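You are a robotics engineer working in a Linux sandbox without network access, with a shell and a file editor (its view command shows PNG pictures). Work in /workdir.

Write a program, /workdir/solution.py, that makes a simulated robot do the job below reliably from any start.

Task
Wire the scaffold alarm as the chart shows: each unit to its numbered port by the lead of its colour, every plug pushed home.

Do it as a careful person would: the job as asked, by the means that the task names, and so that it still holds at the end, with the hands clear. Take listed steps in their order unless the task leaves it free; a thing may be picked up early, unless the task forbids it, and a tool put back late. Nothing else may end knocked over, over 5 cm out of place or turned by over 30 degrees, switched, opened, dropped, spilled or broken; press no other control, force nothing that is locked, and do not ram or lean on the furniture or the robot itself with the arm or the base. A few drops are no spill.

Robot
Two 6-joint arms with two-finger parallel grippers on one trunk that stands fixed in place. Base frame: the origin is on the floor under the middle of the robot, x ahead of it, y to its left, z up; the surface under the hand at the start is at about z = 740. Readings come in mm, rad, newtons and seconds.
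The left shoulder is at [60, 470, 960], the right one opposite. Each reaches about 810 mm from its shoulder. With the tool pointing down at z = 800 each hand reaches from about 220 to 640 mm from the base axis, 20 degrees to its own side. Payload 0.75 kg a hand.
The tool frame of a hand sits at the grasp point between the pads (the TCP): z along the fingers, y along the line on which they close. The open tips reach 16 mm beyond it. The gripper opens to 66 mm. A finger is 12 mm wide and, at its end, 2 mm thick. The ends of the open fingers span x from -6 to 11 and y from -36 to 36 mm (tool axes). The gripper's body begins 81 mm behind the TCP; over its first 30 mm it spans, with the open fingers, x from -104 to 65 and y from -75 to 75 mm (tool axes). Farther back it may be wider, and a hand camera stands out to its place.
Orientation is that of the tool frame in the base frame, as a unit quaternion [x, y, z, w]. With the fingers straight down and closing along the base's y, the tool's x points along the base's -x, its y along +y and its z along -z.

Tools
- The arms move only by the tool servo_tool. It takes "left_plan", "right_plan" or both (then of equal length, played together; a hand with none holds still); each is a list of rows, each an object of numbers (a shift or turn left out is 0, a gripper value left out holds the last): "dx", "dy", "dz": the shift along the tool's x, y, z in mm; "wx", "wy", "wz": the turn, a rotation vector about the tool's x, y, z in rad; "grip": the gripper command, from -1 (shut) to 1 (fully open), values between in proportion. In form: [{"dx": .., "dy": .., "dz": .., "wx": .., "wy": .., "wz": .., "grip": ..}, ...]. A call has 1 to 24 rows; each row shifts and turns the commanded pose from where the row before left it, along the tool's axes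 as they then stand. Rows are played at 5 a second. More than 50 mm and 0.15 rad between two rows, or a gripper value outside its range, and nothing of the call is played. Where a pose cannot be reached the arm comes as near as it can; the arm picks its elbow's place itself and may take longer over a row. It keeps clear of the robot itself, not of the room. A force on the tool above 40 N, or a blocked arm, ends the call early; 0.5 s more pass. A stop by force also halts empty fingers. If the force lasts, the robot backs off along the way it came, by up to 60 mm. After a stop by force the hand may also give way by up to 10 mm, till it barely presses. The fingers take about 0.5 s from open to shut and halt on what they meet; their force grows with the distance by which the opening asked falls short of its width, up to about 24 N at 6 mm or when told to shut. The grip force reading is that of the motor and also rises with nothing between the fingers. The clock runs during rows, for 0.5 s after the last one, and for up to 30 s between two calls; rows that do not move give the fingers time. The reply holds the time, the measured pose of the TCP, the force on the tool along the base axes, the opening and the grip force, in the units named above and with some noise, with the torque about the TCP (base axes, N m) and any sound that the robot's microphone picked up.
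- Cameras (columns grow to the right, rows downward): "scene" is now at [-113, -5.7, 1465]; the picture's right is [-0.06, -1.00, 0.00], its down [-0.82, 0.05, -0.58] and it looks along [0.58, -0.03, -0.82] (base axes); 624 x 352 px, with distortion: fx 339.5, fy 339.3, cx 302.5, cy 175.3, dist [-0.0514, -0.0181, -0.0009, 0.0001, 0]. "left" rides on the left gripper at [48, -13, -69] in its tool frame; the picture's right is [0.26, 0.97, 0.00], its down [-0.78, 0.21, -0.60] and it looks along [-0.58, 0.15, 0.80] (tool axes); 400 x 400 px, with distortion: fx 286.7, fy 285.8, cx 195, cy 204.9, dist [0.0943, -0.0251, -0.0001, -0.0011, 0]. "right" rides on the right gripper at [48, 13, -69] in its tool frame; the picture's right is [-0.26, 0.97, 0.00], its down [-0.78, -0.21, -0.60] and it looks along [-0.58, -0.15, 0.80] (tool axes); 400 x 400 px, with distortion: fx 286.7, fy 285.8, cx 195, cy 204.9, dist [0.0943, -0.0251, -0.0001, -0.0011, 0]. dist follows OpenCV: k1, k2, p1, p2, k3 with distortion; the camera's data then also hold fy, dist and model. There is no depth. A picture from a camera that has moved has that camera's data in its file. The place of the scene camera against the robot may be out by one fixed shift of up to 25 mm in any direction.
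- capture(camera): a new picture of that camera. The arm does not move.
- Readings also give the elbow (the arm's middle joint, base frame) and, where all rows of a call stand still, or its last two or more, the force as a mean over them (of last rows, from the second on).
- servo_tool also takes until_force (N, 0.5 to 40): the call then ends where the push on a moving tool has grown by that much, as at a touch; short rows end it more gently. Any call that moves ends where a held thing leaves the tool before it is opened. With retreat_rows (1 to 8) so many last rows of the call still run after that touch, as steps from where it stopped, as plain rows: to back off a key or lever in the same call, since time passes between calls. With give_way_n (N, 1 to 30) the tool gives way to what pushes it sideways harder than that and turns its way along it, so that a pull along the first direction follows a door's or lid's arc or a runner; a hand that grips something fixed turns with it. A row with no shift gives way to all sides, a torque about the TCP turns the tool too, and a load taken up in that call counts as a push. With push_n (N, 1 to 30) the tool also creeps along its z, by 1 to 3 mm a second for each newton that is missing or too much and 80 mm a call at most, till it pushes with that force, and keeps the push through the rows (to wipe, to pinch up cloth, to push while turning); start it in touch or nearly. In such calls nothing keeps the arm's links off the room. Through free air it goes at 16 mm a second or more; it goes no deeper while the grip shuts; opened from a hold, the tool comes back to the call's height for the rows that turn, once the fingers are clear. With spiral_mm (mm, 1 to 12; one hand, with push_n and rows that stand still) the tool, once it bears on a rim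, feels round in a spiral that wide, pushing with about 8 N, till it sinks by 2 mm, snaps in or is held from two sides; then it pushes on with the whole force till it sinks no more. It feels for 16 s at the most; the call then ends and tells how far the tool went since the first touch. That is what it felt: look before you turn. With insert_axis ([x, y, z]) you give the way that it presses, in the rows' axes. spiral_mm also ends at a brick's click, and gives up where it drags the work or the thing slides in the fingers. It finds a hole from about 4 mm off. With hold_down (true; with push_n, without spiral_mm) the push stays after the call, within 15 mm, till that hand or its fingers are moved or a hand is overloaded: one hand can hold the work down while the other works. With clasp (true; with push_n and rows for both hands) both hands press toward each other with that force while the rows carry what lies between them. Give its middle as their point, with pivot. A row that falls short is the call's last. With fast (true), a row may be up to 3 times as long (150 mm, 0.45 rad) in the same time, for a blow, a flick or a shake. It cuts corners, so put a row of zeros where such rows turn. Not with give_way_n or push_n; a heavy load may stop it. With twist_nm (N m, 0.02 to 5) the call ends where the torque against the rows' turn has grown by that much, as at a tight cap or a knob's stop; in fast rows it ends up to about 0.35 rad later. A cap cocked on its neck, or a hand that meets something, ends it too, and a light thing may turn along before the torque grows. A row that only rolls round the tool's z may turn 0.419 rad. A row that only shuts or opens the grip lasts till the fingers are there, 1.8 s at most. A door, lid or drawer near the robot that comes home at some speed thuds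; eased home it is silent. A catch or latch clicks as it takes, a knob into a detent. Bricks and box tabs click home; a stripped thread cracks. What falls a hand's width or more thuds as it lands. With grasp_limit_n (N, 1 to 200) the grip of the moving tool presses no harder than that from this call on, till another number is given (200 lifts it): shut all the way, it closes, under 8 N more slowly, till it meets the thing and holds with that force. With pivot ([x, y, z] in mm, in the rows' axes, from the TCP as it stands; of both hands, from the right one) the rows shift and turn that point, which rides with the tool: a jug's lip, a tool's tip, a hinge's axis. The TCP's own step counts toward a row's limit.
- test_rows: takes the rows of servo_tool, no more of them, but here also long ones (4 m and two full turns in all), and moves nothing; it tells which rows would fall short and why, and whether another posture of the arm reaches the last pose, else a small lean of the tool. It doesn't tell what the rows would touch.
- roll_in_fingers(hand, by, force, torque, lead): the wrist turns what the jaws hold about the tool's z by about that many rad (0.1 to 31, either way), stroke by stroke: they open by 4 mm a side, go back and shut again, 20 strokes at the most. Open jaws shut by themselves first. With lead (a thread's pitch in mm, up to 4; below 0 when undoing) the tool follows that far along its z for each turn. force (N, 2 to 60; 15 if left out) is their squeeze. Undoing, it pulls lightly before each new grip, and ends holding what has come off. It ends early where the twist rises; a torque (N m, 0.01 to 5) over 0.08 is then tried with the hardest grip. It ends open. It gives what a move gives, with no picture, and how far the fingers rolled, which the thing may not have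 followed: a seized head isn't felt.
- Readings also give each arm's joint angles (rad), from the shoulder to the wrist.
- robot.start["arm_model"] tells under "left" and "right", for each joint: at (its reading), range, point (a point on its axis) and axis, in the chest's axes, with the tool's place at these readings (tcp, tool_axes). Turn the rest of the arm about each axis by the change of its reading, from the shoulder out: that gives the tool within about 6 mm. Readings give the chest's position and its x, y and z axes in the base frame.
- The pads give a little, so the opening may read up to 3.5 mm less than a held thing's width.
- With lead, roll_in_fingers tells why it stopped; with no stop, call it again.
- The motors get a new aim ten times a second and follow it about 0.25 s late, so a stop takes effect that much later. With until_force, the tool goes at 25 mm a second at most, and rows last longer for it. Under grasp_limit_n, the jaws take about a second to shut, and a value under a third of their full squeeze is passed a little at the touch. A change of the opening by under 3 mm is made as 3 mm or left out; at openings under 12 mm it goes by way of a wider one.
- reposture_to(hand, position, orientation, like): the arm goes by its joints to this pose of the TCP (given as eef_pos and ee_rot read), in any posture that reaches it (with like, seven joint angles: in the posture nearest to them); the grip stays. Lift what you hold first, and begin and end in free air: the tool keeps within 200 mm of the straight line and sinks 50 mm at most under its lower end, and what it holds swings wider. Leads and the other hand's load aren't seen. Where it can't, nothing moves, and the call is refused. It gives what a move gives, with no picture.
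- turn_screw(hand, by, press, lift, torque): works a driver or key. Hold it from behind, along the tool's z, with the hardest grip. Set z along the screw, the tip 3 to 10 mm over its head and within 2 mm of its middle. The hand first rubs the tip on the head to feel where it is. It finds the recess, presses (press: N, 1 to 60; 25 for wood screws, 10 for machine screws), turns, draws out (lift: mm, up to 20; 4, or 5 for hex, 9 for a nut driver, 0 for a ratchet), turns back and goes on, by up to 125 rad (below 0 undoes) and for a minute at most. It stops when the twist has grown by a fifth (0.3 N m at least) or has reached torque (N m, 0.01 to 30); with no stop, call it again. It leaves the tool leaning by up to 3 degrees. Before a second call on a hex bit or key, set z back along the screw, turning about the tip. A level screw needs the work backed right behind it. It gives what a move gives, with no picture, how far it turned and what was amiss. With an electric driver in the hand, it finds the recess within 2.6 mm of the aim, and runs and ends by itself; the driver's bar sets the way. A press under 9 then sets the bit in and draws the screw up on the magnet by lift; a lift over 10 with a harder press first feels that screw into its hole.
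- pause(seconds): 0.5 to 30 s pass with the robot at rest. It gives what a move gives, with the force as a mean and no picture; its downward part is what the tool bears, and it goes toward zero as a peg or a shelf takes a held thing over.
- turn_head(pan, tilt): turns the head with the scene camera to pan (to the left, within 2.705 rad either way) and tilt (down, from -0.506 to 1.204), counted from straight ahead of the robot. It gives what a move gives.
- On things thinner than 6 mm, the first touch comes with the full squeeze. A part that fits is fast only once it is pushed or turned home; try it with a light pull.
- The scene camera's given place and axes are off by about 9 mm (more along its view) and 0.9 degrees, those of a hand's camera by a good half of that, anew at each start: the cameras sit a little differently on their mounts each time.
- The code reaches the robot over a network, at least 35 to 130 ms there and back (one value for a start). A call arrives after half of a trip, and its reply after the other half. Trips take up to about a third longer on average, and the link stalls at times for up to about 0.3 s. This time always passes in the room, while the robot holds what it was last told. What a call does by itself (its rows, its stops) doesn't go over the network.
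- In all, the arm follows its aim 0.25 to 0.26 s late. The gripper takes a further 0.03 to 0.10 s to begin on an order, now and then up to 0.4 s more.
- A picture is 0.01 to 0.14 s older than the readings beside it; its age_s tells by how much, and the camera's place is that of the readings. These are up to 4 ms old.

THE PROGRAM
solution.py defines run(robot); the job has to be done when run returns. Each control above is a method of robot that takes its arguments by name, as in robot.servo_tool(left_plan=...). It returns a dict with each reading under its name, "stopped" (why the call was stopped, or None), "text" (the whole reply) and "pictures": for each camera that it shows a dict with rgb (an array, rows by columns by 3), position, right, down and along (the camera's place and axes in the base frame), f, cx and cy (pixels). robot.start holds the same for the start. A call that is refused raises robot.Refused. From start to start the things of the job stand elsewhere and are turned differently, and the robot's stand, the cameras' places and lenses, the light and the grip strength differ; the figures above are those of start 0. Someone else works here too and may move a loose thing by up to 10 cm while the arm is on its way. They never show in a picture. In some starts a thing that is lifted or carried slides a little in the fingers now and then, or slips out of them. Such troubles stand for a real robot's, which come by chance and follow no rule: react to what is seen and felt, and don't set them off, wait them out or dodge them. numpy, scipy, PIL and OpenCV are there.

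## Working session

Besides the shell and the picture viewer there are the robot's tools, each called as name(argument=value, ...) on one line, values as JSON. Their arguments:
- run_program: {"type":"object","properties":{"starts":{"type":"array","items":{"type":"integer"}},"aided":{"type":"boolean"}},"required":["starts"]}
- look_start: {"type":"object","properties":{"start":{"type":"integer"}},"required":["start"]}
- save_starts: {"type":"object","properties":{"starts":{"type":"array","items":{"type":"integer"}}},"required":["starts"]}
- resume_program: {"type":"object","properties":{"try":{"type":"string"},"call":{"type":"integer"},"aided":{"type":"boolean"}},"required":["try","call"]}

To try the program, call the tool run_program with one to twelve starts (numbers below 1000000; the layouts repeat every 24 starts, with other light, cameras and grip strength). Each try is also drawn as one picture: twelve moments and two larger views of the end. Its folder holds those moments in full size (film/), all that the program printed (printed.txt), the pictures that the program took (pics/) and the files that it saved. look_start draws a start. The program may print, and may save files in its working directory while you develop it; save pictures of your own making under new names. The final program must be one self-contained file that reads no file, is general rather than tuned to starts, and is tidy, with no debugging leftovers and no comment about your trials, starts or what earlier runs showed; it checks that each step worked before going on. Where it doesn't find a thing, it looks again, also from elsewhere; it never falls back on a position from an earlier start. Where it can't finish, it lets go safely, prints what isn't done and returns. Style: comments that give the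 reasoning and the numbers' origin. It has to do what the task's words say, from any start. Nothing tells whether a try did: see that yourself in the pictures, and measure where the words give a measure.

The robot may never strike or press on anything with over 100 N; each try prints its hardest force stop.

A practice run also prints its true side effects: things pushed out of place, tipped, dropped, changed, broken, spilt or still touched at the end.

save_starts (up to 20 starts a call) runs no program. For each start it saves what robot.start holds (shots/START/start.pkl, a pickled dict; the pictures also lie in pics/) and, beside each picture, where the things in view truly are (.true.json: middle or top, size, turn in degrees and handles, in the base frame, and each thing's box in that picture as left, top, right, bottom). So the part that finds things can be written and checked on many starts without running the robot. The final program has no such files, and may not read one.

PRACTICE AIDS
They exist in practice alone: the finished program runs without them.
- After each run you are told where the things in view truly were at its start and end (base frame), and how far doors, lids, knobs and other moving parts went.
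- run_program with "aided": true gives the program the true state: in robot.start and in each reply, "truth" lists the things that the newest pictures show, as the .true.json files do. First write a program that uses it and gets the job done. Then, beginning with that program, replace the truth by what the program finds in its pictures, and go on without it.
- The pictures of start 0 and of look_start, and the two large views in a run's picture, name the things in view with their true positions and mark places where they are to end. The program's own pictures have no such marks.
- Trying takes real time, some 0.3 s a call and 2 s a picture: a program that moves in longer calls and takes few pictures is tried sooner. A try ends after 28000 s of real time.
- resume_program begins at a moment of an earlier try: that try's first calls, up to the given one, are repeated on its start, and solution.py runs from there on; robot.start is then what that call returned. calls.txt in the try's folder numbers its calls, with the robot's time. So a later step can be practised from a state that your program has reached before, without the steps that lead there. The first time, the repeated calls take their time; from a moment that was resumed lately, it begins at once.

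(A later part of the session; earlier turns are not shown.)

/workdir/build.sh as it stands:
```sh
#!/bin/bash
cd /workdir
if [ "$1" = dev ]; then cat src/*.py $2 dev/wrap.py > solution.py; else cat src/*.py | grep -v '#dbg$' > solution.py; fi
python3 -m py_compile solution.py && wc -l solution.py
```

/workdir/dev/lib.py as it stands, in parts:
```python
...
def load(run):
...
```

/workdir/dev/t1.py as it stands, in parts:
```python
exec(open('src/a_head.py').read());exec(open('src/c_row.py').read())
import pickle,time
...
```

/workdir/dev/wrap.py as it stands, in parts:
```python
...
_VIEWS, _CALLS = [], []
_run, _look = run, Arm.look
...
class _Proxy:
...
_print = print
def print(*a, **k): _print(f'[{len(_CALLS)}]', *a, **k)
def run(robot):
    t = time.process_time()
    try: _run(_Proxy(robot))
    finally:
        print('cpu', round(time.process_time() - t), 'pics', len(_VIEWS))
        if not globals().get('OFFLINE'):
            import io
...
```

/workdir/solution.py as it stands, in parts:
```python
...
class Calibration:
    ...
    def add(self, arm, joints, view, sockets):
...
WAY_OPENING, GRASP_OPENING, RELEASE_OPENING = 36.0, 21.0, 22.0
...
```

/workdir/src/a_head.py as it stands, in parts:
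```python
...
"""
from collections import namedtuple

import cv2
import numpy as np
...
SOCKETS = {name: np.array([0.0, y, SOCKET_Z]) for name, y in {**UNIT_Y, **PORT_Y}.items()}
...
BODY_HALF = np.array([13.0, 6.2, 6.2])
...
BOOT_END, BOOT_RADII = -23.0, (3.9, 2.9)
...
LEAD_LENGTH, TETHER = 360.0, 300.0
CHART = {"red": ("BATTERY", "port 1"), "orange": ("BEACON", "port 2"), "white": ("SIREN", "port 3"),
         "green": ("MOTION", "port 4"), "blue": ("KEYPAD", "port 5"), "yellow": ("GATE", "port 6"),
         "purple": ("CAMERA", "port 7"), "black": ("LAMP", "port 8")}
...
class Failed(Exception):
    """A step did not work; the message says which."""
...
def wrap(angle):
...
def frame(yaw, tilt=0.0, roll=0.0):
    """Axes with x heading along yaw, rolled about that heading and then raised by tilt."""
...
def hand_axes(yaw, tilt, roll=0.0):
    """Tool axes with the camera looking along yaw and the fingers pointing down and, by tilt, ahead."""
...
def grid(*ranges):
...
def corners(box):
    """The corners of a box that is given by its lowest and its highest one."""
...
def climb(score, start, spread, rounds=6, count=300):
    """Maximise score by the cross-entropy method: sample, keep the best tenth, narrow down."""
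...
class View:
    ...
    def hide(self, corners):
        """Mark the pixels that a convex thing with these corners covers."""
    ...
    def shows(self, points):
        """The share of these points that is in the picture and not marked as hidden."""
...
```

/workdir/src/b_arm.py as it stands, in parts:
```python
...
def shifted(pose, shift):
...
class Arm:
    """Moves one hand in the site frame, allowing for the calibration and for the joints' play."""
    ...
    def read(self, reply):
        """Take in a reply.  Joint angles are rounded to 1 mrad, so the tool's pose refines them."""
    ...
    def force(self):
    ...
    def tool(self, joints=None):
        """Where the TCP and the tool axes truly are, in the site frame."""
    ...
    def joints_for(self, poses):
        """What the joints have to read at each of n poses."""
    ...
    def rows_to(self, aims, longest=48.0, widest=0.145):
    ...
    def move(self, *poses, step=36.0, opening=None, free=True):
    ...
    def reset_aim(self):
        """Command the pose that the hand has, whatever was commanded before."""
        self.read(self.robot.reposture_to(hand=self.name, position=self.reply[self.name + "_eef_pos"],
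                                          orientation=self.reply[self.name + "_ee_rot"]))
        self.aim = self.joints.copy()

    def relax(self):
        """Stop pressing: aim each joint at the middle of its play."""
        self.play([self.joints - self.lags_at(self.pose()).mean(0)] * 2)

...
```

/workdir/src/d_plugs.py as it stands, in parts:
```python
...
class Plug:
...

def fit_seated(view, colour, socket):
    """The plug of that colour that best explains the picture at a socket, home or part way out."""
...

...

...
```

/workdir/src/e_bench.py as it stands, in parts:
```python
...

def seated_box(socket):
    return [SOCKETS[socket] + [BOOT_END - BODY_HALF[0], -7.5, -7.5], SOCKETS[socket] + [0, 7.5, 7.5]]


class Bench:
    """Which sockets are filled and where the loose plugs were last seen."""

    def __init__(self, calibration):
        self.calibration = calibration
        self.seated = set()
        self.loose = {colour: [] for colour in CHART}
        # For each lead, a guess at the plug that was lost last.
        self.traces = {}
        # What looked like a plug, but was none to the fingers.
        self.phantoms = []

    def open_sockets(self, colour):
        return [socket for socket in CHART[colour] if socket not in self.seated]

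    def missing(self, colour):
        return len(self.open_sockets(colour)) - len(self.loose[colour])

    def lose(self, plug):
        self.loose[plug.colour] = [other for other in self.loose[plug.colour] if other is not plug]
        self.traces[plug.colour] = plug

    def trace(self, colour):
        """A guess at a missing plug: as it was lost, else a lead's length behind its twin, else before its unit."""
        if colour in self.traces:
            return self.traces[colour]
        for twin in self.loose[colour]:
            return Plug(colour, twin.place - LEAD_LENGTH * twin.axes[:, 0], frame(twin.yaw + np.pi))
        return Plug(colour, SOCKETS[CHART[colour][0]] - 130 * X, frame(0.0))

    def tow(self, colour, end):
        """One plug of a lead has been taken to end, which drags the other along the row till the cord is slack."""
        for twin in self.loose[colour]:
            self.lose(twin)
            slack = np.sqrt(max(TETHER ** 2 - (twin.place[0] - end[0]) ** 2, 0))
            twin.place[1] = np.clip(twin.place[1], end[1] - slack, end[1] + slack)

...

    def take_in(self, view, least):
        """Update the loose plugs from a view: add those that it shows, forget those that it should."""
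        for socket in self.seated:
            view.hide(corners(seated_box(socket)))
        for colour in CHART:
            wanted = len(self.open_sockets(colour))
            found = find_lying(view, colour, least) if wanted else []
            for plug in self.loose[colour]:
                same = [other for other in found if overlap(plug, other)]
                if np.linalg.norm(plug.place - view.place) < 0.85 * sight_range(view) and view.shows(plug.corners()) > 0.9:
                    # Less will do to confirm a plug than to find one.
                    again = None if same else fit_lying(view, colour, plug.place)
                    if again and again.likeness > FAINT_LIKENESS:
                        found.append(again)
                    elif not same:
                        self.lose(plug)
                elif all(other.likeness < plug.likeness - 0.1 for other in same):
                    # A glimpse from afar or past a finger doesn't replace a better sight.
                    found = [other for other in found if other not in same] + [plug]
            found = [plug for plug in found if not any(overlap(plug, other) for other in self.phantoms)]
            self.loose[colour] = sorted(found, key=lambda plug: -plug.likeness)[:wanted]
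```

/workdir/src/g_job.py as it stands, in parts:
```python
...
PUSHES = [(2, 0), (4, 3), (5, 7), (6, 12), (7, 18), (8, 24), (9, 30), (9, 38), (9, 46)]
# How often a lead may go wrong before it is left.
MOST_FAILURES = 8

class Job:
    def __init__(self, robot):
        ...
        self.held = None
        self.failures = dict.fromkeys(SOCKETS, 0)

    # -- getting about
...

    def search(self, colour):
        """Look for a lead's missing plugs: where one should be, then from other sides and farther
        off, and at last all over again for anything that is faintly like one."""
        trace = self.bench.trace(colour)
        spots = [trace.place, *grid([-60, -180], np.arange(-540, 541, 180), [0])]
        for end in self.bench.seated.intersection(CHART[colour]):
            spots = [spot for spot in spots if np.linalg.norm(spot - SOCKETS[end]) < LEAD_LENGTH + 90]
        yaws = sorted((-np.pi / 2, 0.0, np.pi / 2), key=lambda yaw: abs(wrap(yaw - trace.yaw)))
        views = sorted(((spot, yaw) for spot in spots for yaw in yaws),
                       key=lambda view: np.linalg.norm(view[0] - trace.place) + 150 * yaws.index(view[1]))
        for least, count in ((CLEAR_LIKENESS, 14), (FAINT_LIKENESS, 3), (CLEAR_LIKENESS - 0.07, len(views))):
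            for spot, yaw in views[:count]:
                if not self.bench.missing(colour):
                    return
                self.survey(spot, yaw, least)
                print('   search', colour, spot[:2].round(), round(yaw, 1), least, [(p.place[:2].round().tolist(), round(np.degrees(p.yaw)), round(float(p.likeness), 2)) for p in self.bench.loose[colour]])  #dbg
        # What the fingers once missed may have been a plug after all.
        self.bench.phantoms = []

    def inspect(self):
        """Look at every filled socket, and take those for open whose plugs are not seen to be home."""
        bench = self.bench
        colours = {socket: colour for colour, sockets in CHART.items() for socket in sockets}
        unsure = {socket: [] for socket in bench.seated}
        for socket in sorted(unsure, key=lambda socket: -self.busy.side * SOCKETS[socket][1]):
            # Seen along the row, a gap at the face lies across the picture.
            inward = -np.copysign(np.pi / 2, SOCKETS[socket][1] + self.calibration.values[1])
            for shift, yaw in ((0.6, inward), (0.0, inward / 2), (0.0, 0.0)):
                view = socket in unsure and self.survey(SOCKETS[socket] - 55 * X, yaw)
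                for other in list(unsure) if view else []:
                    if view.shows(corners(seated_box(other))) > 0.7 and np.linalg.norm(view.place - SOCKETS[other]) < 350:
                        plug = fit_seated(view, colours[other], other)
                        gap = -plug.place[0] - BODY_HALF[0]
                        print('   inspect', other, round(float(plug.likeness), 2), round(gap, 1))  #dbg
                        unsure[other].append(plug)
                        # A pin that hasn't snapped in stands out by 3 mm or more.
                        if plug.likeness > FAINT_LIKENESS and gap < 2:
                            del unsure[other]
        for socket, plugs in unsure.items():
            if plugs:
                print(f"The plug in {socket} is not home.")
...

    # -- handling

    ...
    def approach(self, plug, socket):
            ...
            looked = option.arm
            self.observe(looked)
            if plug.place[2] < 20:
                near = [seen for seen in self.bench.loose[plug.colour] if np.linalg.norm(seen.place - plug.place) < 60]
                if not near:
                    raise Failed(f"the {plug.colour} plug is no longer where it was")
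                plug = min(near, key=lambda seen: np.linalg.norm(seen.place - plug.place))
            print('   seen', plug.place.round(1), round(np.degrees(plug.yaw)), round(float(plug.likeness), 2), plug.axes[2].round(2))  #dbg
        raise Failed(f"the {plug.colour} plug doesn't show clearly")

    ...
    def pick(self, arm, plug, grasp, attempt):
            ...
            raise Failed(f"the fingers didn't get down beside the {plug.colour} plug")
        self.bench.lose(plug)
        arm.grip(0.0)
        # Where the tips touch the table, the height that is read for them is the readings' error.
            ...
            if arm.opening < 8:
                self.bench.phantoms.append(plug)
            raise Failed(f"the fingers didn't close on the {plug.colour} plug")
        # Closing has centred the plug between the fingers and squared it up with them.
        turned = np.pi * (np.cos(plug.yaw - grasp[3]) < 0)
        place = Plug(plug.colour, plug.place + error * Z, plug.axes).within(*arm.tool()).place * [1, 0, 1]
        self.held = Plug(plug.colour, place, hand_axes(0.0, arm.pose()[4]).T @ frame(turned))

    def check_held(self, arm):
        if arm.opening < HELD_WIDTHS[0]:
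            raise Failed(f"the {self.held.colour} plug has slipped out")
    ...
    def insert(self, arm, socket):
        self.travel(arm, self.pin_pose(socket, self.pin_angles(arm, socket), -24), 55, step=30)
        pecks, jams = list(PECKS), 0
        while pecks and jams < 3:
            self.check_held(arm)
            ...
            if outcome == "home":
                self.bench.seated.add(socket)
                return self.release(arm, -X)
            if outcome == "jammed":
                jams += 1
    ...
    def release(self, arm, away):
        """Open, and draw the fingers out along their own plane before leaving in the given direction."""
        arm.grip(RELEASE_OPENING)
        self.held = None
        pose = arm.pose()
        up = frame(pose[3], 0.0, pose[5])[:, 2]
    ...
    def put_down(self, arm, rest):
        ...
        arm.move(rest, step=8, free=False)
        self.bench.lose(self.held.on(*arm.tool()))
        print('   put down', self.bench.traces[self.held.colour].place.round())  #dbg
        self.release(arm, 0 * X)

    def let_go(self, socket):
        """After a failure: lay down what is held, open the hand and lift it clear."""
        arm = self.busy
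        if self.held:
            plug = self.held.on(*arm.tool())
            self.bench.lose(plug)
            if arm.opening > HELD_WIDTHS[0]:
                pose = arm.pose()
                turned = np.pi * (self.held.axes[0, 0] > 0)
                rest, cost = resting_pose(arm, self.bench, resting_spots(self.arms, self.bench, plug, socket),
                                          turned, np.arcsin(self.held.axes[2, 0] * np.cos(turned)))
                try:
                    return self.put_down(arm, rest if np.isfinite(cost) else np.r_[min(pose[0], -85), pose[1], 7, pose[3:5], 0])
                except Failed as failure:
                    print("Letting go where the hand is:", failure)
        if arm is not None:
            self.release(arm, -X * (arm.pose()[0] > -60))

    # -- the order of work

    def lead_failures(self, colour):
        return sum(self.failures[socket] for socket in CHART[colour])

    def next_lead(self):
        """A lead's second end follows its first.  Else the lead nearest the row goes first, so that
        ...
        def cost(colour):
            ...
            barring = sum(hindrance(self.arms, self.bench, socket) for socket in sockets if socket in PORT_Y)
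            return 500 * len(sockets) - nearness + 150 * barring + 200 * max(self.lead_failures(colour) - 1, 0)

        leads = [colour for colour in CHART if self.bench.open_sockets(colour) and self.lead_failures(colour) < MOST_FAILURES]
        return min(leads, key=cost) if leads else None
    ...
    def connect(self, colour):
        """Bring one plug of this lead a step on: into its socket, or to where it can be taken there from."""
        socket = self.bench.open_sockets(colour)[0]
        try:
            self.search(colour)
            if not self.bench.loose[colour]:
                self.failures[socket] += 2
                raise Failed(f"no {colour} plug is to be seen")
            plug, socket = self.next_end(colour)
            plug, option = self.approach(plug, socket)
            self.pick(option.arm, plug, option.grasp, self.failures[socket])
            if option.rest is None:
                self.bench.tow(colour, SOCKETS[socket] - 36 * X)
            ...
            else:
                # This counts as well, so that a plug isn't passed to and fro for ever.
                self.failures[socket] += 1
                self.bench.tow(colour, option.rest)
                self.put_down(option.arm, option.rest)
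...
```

```bash
cd /workdir && python3 - <<'E'
s=open('src/e_bench.py').read()
a=s.index('class Bench:');b=s.index('    def tow(')
s=s[:a]+'''class Bench:
    """Which sockets are filled and where the loose plugs were last seen."""

    def __init__(self, calibration):
        self.calibration = calibration
        self.seated = set()
        # Sockets in which a plug may have been left hanging.
        self.tried = set()
        self.loose = {colour: [] for colour in CHART}
        # Guesses at plugs that have moved unseen.
        self.traces = {colour: [] for colour in CHART}
        # What looked like a plug, but was none to the fingers.
        self.phantoms = []

    def open_sockets(self, colour):
        return [socket for socket in CHART[colour] if socket not in self.seated]

    def missing(self, colour):
        return len(self.open_sockets(colour)) - len(self.loose[colour])

    def forget(self, plug):
        self.loose[plug.colour] = [other for other in self.loose[plug.colour] if other is not plug]

    def lose(self, plug):
        self.forget(plug)
        self.traces[plug.colour].append(plug)

    def trace(self, colour):
        """A guess at a missing plug: as it was lost, else a lead's length behind its twin, else before its unit."""
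        if self.traces[colour]:
            return self.traces[colour][-1]
        for twin in self.loose[colour]:
            return Plug(colour, twin.place - LEAD_LENGTH * twin.axes[:, 0], frame(twin.yaw + np.pi))
        return Plug(colour, SOCKETS[CHART[colour][0]] - 130 * X, frame(0.0))

'''+s[b:]
a=s.index('    def take_in(')
s=s[:a]+'''    def take_in(self, view, least):
        """Update the plugs from a view: add those that it shows, forget those that it should."""
        hanging = []
        for socket in self.tried - self.seated:
            plug = see_socket(view, socket)
            if plug and plug.likeness > least:
                self.seated.add(socket) if is_home(plug) else hanging.append(plug)
        plain = copy(view)
        plain.clear = view.clear.copy()
        for socket in self.seated:
            plain.hide(corners(seated_box(socket)))
        for colour in CHART:
            wanted = len(self.open_sockets(colour))
            found = [plug for plug in hanging if plug.colour == colour] + (find_lying(plain, colour, least) if wanted else [])
            for plug in self.loose[colour]:
                same = [other for other in found if overlap(plug, other)]
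                if np.linalg.norm(plug.place - view.place) < 0.85 * sight_range(view) and plain.shows(plug.corners()) > 0.9:
                    # Less will do to confirm a plug than to find one.
                    again = None if same else fit_lying(plain, colour, plug.place)
                    if again and again.likeness > FAINT_LIKENESS:
                        found.append(again)
                    elif not same:
                        self.lose(plug)
                elif all(other.likeness < plug.likeness - 0.1 for other in same):
                    # A glimpse from afar or past a finger doesn't replace a better sight.
                    found = [other for other in found if other not in same] + [plug]
            found = [plug for plug in found if not any(overlap(plug, other) for other in self.phantoms)]
            found = self.loose[colour] = sorted(found, key=lambda plug: -plug.likeness)[:wanted]
            # The traces nearest to known plugs have been followed up.
            traces = self.traces[colour]
            while len(traces) > self.missing(colour):
                traces.remove(min(traces, key=lambda trace: min([np.linalg.norm(trace.place - plug.place) for plug in found], default=0)))
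'''
s=s.replace('''                self.seated.add(socket) if is_home(plug) else hanging.append(plug)
''','''                if is_home(plug):
                    self.seated.add(socket)
                else:
                    hanging.append(plug)
''')
s=s.replace('''def seated_box(socket):
    return [SOCKETS[socket] + [BOOT_END - BODY_HALF[0], -7.5, -7.5], SOCKETS[socket] + [0, 7.5, 7.5]]


''','')
open('src/e_bench.py','w').write(s)

s=open('src/d_plugs.py').read()
a=s.index('def fit_seated(')
s=s[:a]+'''def seated_box(socket):
    return [SOCKETS[socket] + [BOOT_END - BODY_HALF[0], -7.5, -7.5], SOCKETS[socket] + [0, 7.5, 7.5]]


def see_socket(view, socket):
    """The plug of the right colour that best explains the picture at a socket, home or part way
    out; None if the picture doesn't show that place well."""
    if view.shows(corners(seated_box(socket))) < 0.7 or np.linalg.norm(view.place - SOCKETS[socket]) > 350:
        return None
    colour = next(colour for colour, sockets in CHART.items() if socket in sockets)

    def placed(values):
        return SOCKETS[socket] + values[:, :3] - X * BODY_HALF[0], frame(0.0, 0.0, values[:, 3])

    def score(values):
        return plug_likeness(view, colour, *placed(values)) - 0.01 * (values[:, 1:3] ** 2).sum(1) - 0.003 * np.abs(values[:, 0])

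    tries = grid(np.arange(-8, 2, 1.0), [-1, 0, 1], [0], np.arange(-0.75, 0.8, 0.15))
    places, axes = placed(climb(score, tries[score(tries).argmax()], [1, 0.7, 0.7, 0.12], 5, 120)[0][None])
    return Plug(colour, places[0], axes[0], plug_likeness(view, colour, places, axes)[0])


def is_home(plug):
    """A plug that hasn't snapped in stands off the face by 3 mm or more; a picture tells that to 1.3 mm."""
    return plug.place[0] + BODY_HALF[0] > -1.8
'''
open('src/d_plugs.py','w').write(s)
s=open('src/a_head.py').read()
s=s.replace('from collections import namedtuple\n','from collections import namedtuple\nfrom copy import copy\n')
open('src/a_head.py','w').write(s)

s=open('src/b_arm.py').read()
s=s.replace('''        self.read(self.robot.reposture_to(hand=self.name, position=self.reply[self.name + "_eef_pos"],
                                          orientation=self.reply[self.name + "_ee_rot"]))
        self.aim = self.joints.copy()
''','''        try:
            self.read(self.robot.reposture_to(hand=self.name, position=self.reply[self.name + "_eef_pos"],
                                              orientation=self.reply[self.name + "_ee_rot"]))
            self.aim = self.joints.copy()
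        except self.robot.Refused:
            self.relax()
''')
open('src/b_arm.py','w').write(s)

s=open('src/g_job.py').read()
a=s.index('    def search(');b=s.index('    # -- handling')
s=s[:a]+'''    def search(self, colour):
        """Look for a lead's missing plugs: where one should be, then from other sides and farther
        off, then again for anything faintly like one, and at last everywhere."""
        spots = grid([-60, -180], np.arange(-540, 541, 180))
        for end in self.bench.seated.intersection(CHART[colour]):
            spots = spots[np.linalg.norm(spots - SOCKETS[end][:2], axis=1) < LEAD_LENGTH + 90]
        for least, count in ((CLEAR_LIKENESS, 12), (FAINT_LIKENESS, 3), (CLEAR_LIKENESS - 0.07, 3 * len(spots))):
            done = set()
            while self.bench.missing(colour) and len(done) < count:
                trace = self.bench.trace(colour)
                views = {(*spot, yaw) for spot in (trace.place[:2], *spots) for yaw in (-np.pi / 2, 0.0, np.pi / 2)}
                view = min(views - done, key=lambda view: np.linalg.norm(view[:2] - trace.place[:2]) + 80 * abs(wrap(view[2] - trace.yaw)))
                done.add(view)
                self.survey(np.array(view[:2]), view[2], least)
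                print('   search', colour, np.round(view, 1), least, [(p.place[:2].round().tolist(), round(np.degrees(p.yaw)), round(float(p.likeness), 2)) for p in self.bench.loose[colour]])  #dbg
        if self.bench.missing(colour):
            # What the fingers once missed may have been a plug after all.
            self.bench.phantoms = []

    def inspect(self):
        """Look at every filled socket, and reopen those that are seen to be empty or not pushed home."""
        unsure = {socket: [] for socket in self.bench.seated}
        for socket in sorted(unsure, key=lambda socket: -self.busy.side * SOCKETS[socket][1]):
            # Seen along the row, a gap at the face lies across the picture.
            inward = -np.copysign(np.pi / 2, SOCKETS[socket][1] + self.calibration.values[1])
            for yaw in (inward, inward / 2, 0.0):
                view = self.survey(SOCKETS[socket] - 55 * X, yaw) if socket in unsure else None
                for other in list(unsure):
                    plug = view and see_socket(view, other)
                    if plug:
                        print('   inspect', other, round(float(plug.likeness), 2), round(-plug.place[0] - BODY_HALF[0], 1))  #dbg
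                        unsure[other].append(plug)
                        if plug.likeness > FAINT_LIKENESS and is_home(plug):
                            del unsure[other]
        for socket, plugs in unsure.items():
            plug = max(plugs, key=lambda plug: plug.likeness, default=None)
            # An empty socket scores under 0.2.  Where pictures leave it open, the snap is trusted.
            if plug and not 0.3 < plug.likeness < FAINT_LIKENESS:
                print(f"The plug in {socket} is not home.")
                self.bench.seated.remove(socket)
                self.bench.lose(plug)

'''+s[b:]
s=s.replace('''            self.observe(looked)
            if plug.place[2] < 20:
                near = [seen for seen in self.bench.loose[plug.colour] if np.linalg.norm(seen.place - plug.place) < 60]
                if not near:
                    raise Failed(f"the {plug.colour} plug is no longer where it was")
                plug = min(near, key=lambda seen: np.linalg.norm(seen.place - plug.place))
''','''            # Only this view counts now.
            plug.likeness = 0.0
            self.observe(looked)
            near = [seen for seen in self.bench.loose[plug.colour] if seen is not plug and np.linalg.norm(seen.place - plug.place) < 60]
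            if plug in self.bench.loose[plug.colour]:
                self.bench.lose(plug)
            if not near:
                raise Failed(f"the {plug.colour} plug is no longer where it was")
            plug = min(near, key=lambda seen: np.linalg.norm(seen.place - plug.place))
''')
s=s.replace('''        self.bench.lose(plug)
        arm.grip(0.0)''','''        self.bench.forget(plug)
        arm.grip(0.0)''')
s=s.replace('''                self.bench.phantoms.append(plug)
''','''                self.bench.phantoms.append(plug)
            self.bench.lose(plug)
''')
s=s.replace('''hand_axes(0.0, arm.pose()[4]).T @ frame(turned))
''','''hand_axes(0.0, arm.pose()[4]).T @ frame(turned))
        if not on_table:
            arm.move(shifted(arm.pose(), -25 * X), step=8, free=False)
''')
s=s.replace('''        pecks, jams = list(PECKS), 0
''','''        self.bench.tried.add(socket)
        pecks, jams = list(PECKS), 0
''')
s=s.replace('''        self.bench.lose(self.held.on(*arm.tool()))
        print('   put down', self.bench.traces[self.held.colour].place.round())  #dbg
        self.release(arm, 0 * X)''','''        print('   put down', self.held.on(*arm.tool()).place.round())  #dbg
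        self.release(arm, 0 * X)''')
s=s.replace('''                self.bench.seated.add(socket)
                return self.release(arm, -X)''','''                self.bench.seated.add(socket)
                self.held = None
                return self.release(arm, -X)''')
s=s.replace('''        arm.grip(RELEASE_OPENING)
        self.held = None
        pose = arm.pose()''','''        if self.held:
            self.bench.lose(self.held.on(*arm.tool()))
            self.held = None
        arm.grip(RELEASE_OPENING)
        pose = arm.pose()''')
a=s.index('    def let_go(');b=s.index('    # -- the order')
s=s[:a]+'''    def let_go(self, socket):
        """After a failure: lay down what is held, open the hand and lift it clear."""
        arm = self.busy
        try:
            if self.held and arm.opening > HELD_WIDTHS[0]:
                turned = np.pi * (self.held.axes[0, 0] > 0)
                spots = resting_spots(self.arms, self.bench, self.held.on(*arm.tool()), socket)
                rest, cost = resting_pose(arm, self.bench, spots, turned, np.arcsin(self.held.axes[2, 0] * np.cos(turned)))
                pose = arm.pose()
                self.put_down(arm, rest if np.isfinite(cost) else np.r_[min(pose[0], -85), pose[1], 7, pose[3:5], 0])
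        except Failed as failure:
            print("Letting go where the hand is:", failure)
        try:
            if self.held or arm and arm.pose()[2] < 45:
                self.release(arm, -X * (arm.pose()[0] > -60))
        except Failed as failure:
            print("The hand is not clear yet:", failure)

'''+s[b:]
s=s.replace('''    def lead_failures(self, colour):
        return sum(self.failures[socket] for socket in CHART[colour])

''','')
s=s.replace("200 * max(self.lead_failures(colour) - 1, 0)","200 * max(sum(self.failures[socket] for socket in sockets) - 1, 0)")
s=s.replace("self.lead_failures(colour) < MOST_FAILURES","self.attempts[colour] < MOST_ATTEMPTS")
s=s.replace('''# How often a lead may go wrong before it is left.
MOST_FAILURES = 8''','''# A lead takes two attempts if all goes well, and is left after this many.
MOST_ATTEMPTS = 14''')
s=s.replace('''        self.failures = dict.fromkeys(SOCKETS, 0)
''','''        self.attempts = dict.fromkeys(CHART, 0)
        self.failures = dict.fromkeys(SOCKETS, 0)
''')
s=s.replace('''        socket = self.bench.open_sockets(colour)[0]
        try:
            self.search(colour)
            if not self.bench.loose[colour]:
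                self.failures[socket] += 2
''','''        socket = self.bench.open_sockets(colour)[0]
        self.attempts[colour] += 1
        try:
            self.search(colour)
            if not self.bench.open_sockets(colour):
                return
            if not self.bench.loose[colour]:
                # Three such searches are enough.
                self.attempts[colour] += MOST_ATTEMPTS // 3
''')
s=s.replace('''                # This counts as well, so that a plug isn't passed to and fro for ever.
                self.failures[socket] += 1
''','')
open('src/g_job.py','w').write(s)

s=open('dev/wrap.py').read()
s=s.replace('''def print(*a, **k): _print(f'[{len(_CALLS)}]', *a, **k)
''','''_DBG = open('dbg.txt', 'w', buffering=1)
def print(*a, **k):
    _print(f'[{len(_CALLS)}]', *a, **k, file=_DBG)
    if isinstance(a[0], str) and a[0][:1].isupper() and a[0] != 'PLUG' or a[0] == 'cpu': _print(f'[{len(_CALLS)}]', *[str(x)[:110] for x in a], **k)
def note(held, guess, socket):
    _VIEWS[-1].update(held=(held.colour, held.place, held.axes), guess=(guess.place, guess.axes), socket=socket)
''')
s=s.replace('''    try: _run(_Proxy(robot))
''','''    try: _run(_Proxy(robot))
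    except Exception:
        import traceback; traceback.print_exc(file=_DBG); raise
''')
open('dev/wrap.py','w').write(s)
E
./build.sh dev; python3 -m pyflakes solution.py 2>/dev/null | head
```

```text
1679 solution.py
```

```bash
cd /workdir && cat > dev/mock.py <<'E'
# kinematic mock: exercises the planning code without pictures
exec(open('dev/lib.py').read())
def note(*a): pass
_p=print
def print(*a):
    if VERB or not str(a[0]).startswith(' '): _p(*a)
VERB=len(sys.argv)>2
class Mock:
    class Refused(Exception): pass
    def __init__(s,start): s.start=start;s.rows=0
    def test_rows(s,**k): return dict(text='ok')
def play(self,aims,opening=None):
    self.robot.rows+=len(self.rows_to(aims))+3
    self.aim=np.array(aims[-1]);self.joints=self.aim.copy()
    if opening is not None:
        if opening==0:
            p=self.pose();c=min(W,key=lambda q:np.linalg.norm(q.place-p[:3]));opening=12.
            assert np.linalg.norm(c.place-p[:3])<15;W.remove(c);self.c=c
        elif self.opening==12 and job.held is None and not getattr(self,'snapped',0):
            W.append(Plug(self.c.colour,np.r_[self.pose()[:2],6.2],frame(self.pose()[3]),.9))
        self.opening=opening;self.snapped=0
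Arm.play=play
Arm.lags_at=lambda s,p:np.zeros((2,6))
Arm.force=lambda s:np.zeros(3)
def press(self,pose,lag,point,force):
    self.play([self.joints_for(pose[None])[0]])
    if force[0]>=18 and not FAIL: self.sounds+='snap';self.snapped=1
Arm.press=press;FAIL=0
Arm.look=lambda s,m=0:None
fit_held=lambda v,p:p
def observe(self,arm,least=0):
    p=arm.pose();c=p[:2]+60*frame(p[3])[:2,0]
    for q in W:
        if np.linalg.norm(q.place[:2]-c)<130:
            self.bench.loose[q.colour]=([Plug(q.colour,q.place.copy(),q.axes,.9)]+[o for o in self.bench.loose[q.colour] if not overlap(o,q)])[:len(self.bench.open_sockets(q.colour))]
            t=self.bench.traces[q.colour]
            while len(t)>self.bench.missing(q.colour): t.remove(min(t,key=lambda u:np.linalg.norm(u.place-q.place)))
    return 1
see_socket=lambda v,s:Plug('red',SOCKETS[s]-13*X,np.eye(3),.9)
for r in sys.argv[1].split(','):
    L=load('010_start'+r);V=views(L);L['start']['stopped']=None
    job=Job(Mock(L['start']));job.calibration.values=L['views'][-1]['cal'];t=time.time()
    for i in list(range(7,15))+list(range(22,30)):
        v=V[i];v.paint=paint_maps(v);job.bench.take_in(v,0.58)
    W=[Plug(p.colour,p.place.copy(),p.axes,.9) for p in sum(job.bench.loose.values(),[])]
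    job.observe=lambda *a:observe(job,*a)
    print('START',r,len(W),job.calibration.values[:4]);t=time.time()
    for a in job.arms: job.park(a)
    job.wire();job.park(job.busy)
    print('left',set(SOCKETS)-job.bench.seated,'rows',job.robot.rows,time.time()-t)
E
python3 dev/mock.py 16,42 2>&1 | cut -c1-170
```

```text
START 16 16 [551.3   -5.51 740.2   -0.01]
PLUG purple port 7 [-26. -70.   7.] 87 0.88 right cost 1.51 yaw, tilt, roll [ 87.  20. -16.] rest None
PLUG purple CAMERA [ -38. -435.    7.] -93 0.9 right cost 2.84 yaw, tilt, roll [-93.  16.  24.] rest None
PLUG green MOTION [ -59. -501.    6.] -95 0.9 right cost 0.18 yaw, tilt, roll [-95.  24.   0.] rest None
PLUG green port 4 [ -29. -137.    7.] 81 0.9 right cost 4.68 yaw, tilt, roll [261.  12.  16.] rest [-125.   -142.      8.48    4.71    0.21    0.  ]
PLUG green port 4 [-125. -142.    6.] -90 0.9 right cost 1.2 yaw, tilt, roll [-90.  24.   0.] rest None
PLUG orange port 2 [-83.  54.   6.] -99 0.9 left cost 0.61 yaw, tilt, roll [-99.  24.   8.] rest None
PLUG orange BEACON [-42. 411.   7.] 84 0.9 left cost 0.74 yaw, tilt, roll [84. 16. -8.] rest None
PLUG black port 8 [-111.  -52.    7.] 93 0.9 right cost 0.31 yaw, tilt, roll [93. 24.  0.] rest None
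PLUG black LAMP [ -94. -414.    6.] -89 0.9 right cost 0.36 yaw, tilt, roll [-89.  20.   0.] rest None
PLUG red port 1 [-120.   87.    6.] -94 0.9 left cost 0.32 yaw, tilt, roll [-94.  24.   0.] rest None
PLUG red BATTERY [-104.  449.    7.] 87 0.9 left cost 0.34 yaw, tilt, roll [87. 24.  0.] rest None
PLUG white SIREN [-146.  492.    7.] 83 0.9 left cost 0.28 yaw, tilt, roll [83. 24.  0.] rest None
PLUG white port 3 [-191.  133.    7.] -96 0.9 left cost 0.55 yaw, tilt, roll [-96.  28.   0.] rest None
PLUG blue KEYPAD [-154.  379.    6.] 85 0.9 left cost 0.17 yaw, tilt, roll [85. 24.  0.] rest None
PLUG blue port 5 [-191.   16.    7.] -98 0.9 left cost 1.76 yaw, tilt, roll [-98.  36.   0.] rest None
PLUG yellow GATE [-198. -412.    8.] -98 0.9 right cost 0.54 yaw, tilt, roll [-98.  28.   0.] rest None
PLUG yellow port 6 [-178.  -49.    6.] 88 0.9 right cost 0.6 yaw, tilt, roll [88. 20.  0.] rest None
left set() rows 3118 6.002528667449951
START 42 16 [449.45 -97.64 737.14   0.01]
PLUG orange port 2 [-53.  40.   7.] -93 0.86 left cost 0.94 yaw, tilt, roll [-93.  20.   8.] rest None
PLUG orange BEACON [-34. 404.   7.] 87 0.9 left cost 1.06 yaw, tilt, roll [87. 16. -8.] rest None
PLUG purple CAMERA [ -67. -422.    7.] -95 0.99 right cost 1.32 yaw, tilt, roll [-95.  28.   8.] rest None
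PLUG purple port 7 [-36. -57.   7.] 86 0.9 right cost 1.21 yaw, tilt, roll [86. 20. -8.] rest None
PLUG red port 1 [-111.   64.    6.] -89 0.9 left cost 0.39 yaw, tilt, roll [-89.  20.   0.] rest None
PLUG red BATTERY [-121.  429.    7.] 91 0.9 left cost 0.29 yaw, tilt, roll [91. 24.  0.] rest None
PLUG black LAMP [-134. -360.    8.] -88 0.9 right cost 0.69 yaw, tilt, roll [-88.  24.   0.] rest None
PLUG black port 8 [-165.   -5.    8.] 96 0.9 right cost 0.57 yaw, tilt, roll [96. 24.  8.] rest None
PLUG green MOTION [-148. -431.    7.] -89 0.9 right cost 0.41 yaw, tilt, roll [-89.  28.   0.] rest None
PLUG green port 4 [-159.  -67.    8.] 91 0.9 right cost 0.53 yaw, tilt, roll [91. 24.  8.] rest None
PLUG white SIREN [-181.  482.    6.] 88 0.9 left cost 0.4 yaw, tilt, roll [88. 24.  0.] rest None
PLUG white port 3 [-199.  118.    7.] -95 0.9 left cost 0.99 yaw, tilt, roll [-95.  20.  -8.] rest None
PLUG blue KEYPAD [-171.  381.    6.] 83 0.9 left cost 0.17 yaw, tilt, roll [83. 24.  0.] rest None
PLUG blue port 5 [-229.   22.    6.] -98 0.9 right cost 2.32 yaw, tilt, roll [-98.  20. -24.] rest None
PLUG yellow port 6 [-207.  -46.    7.] 90 0.9 right cost 1.08 yaw, tilt, roll [90. 24. 16.] rest None
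PLUG yellow GATE [-210. -414.    7.] -93 0.9 right cost 1.41 yaw, tilt, roll [-93.  28. -16.] rest None
left set() rows 2946 5.670109272003174
```

```bash
cd /workdir && ./build.sh dev
```

```text
1679 solution.py
```

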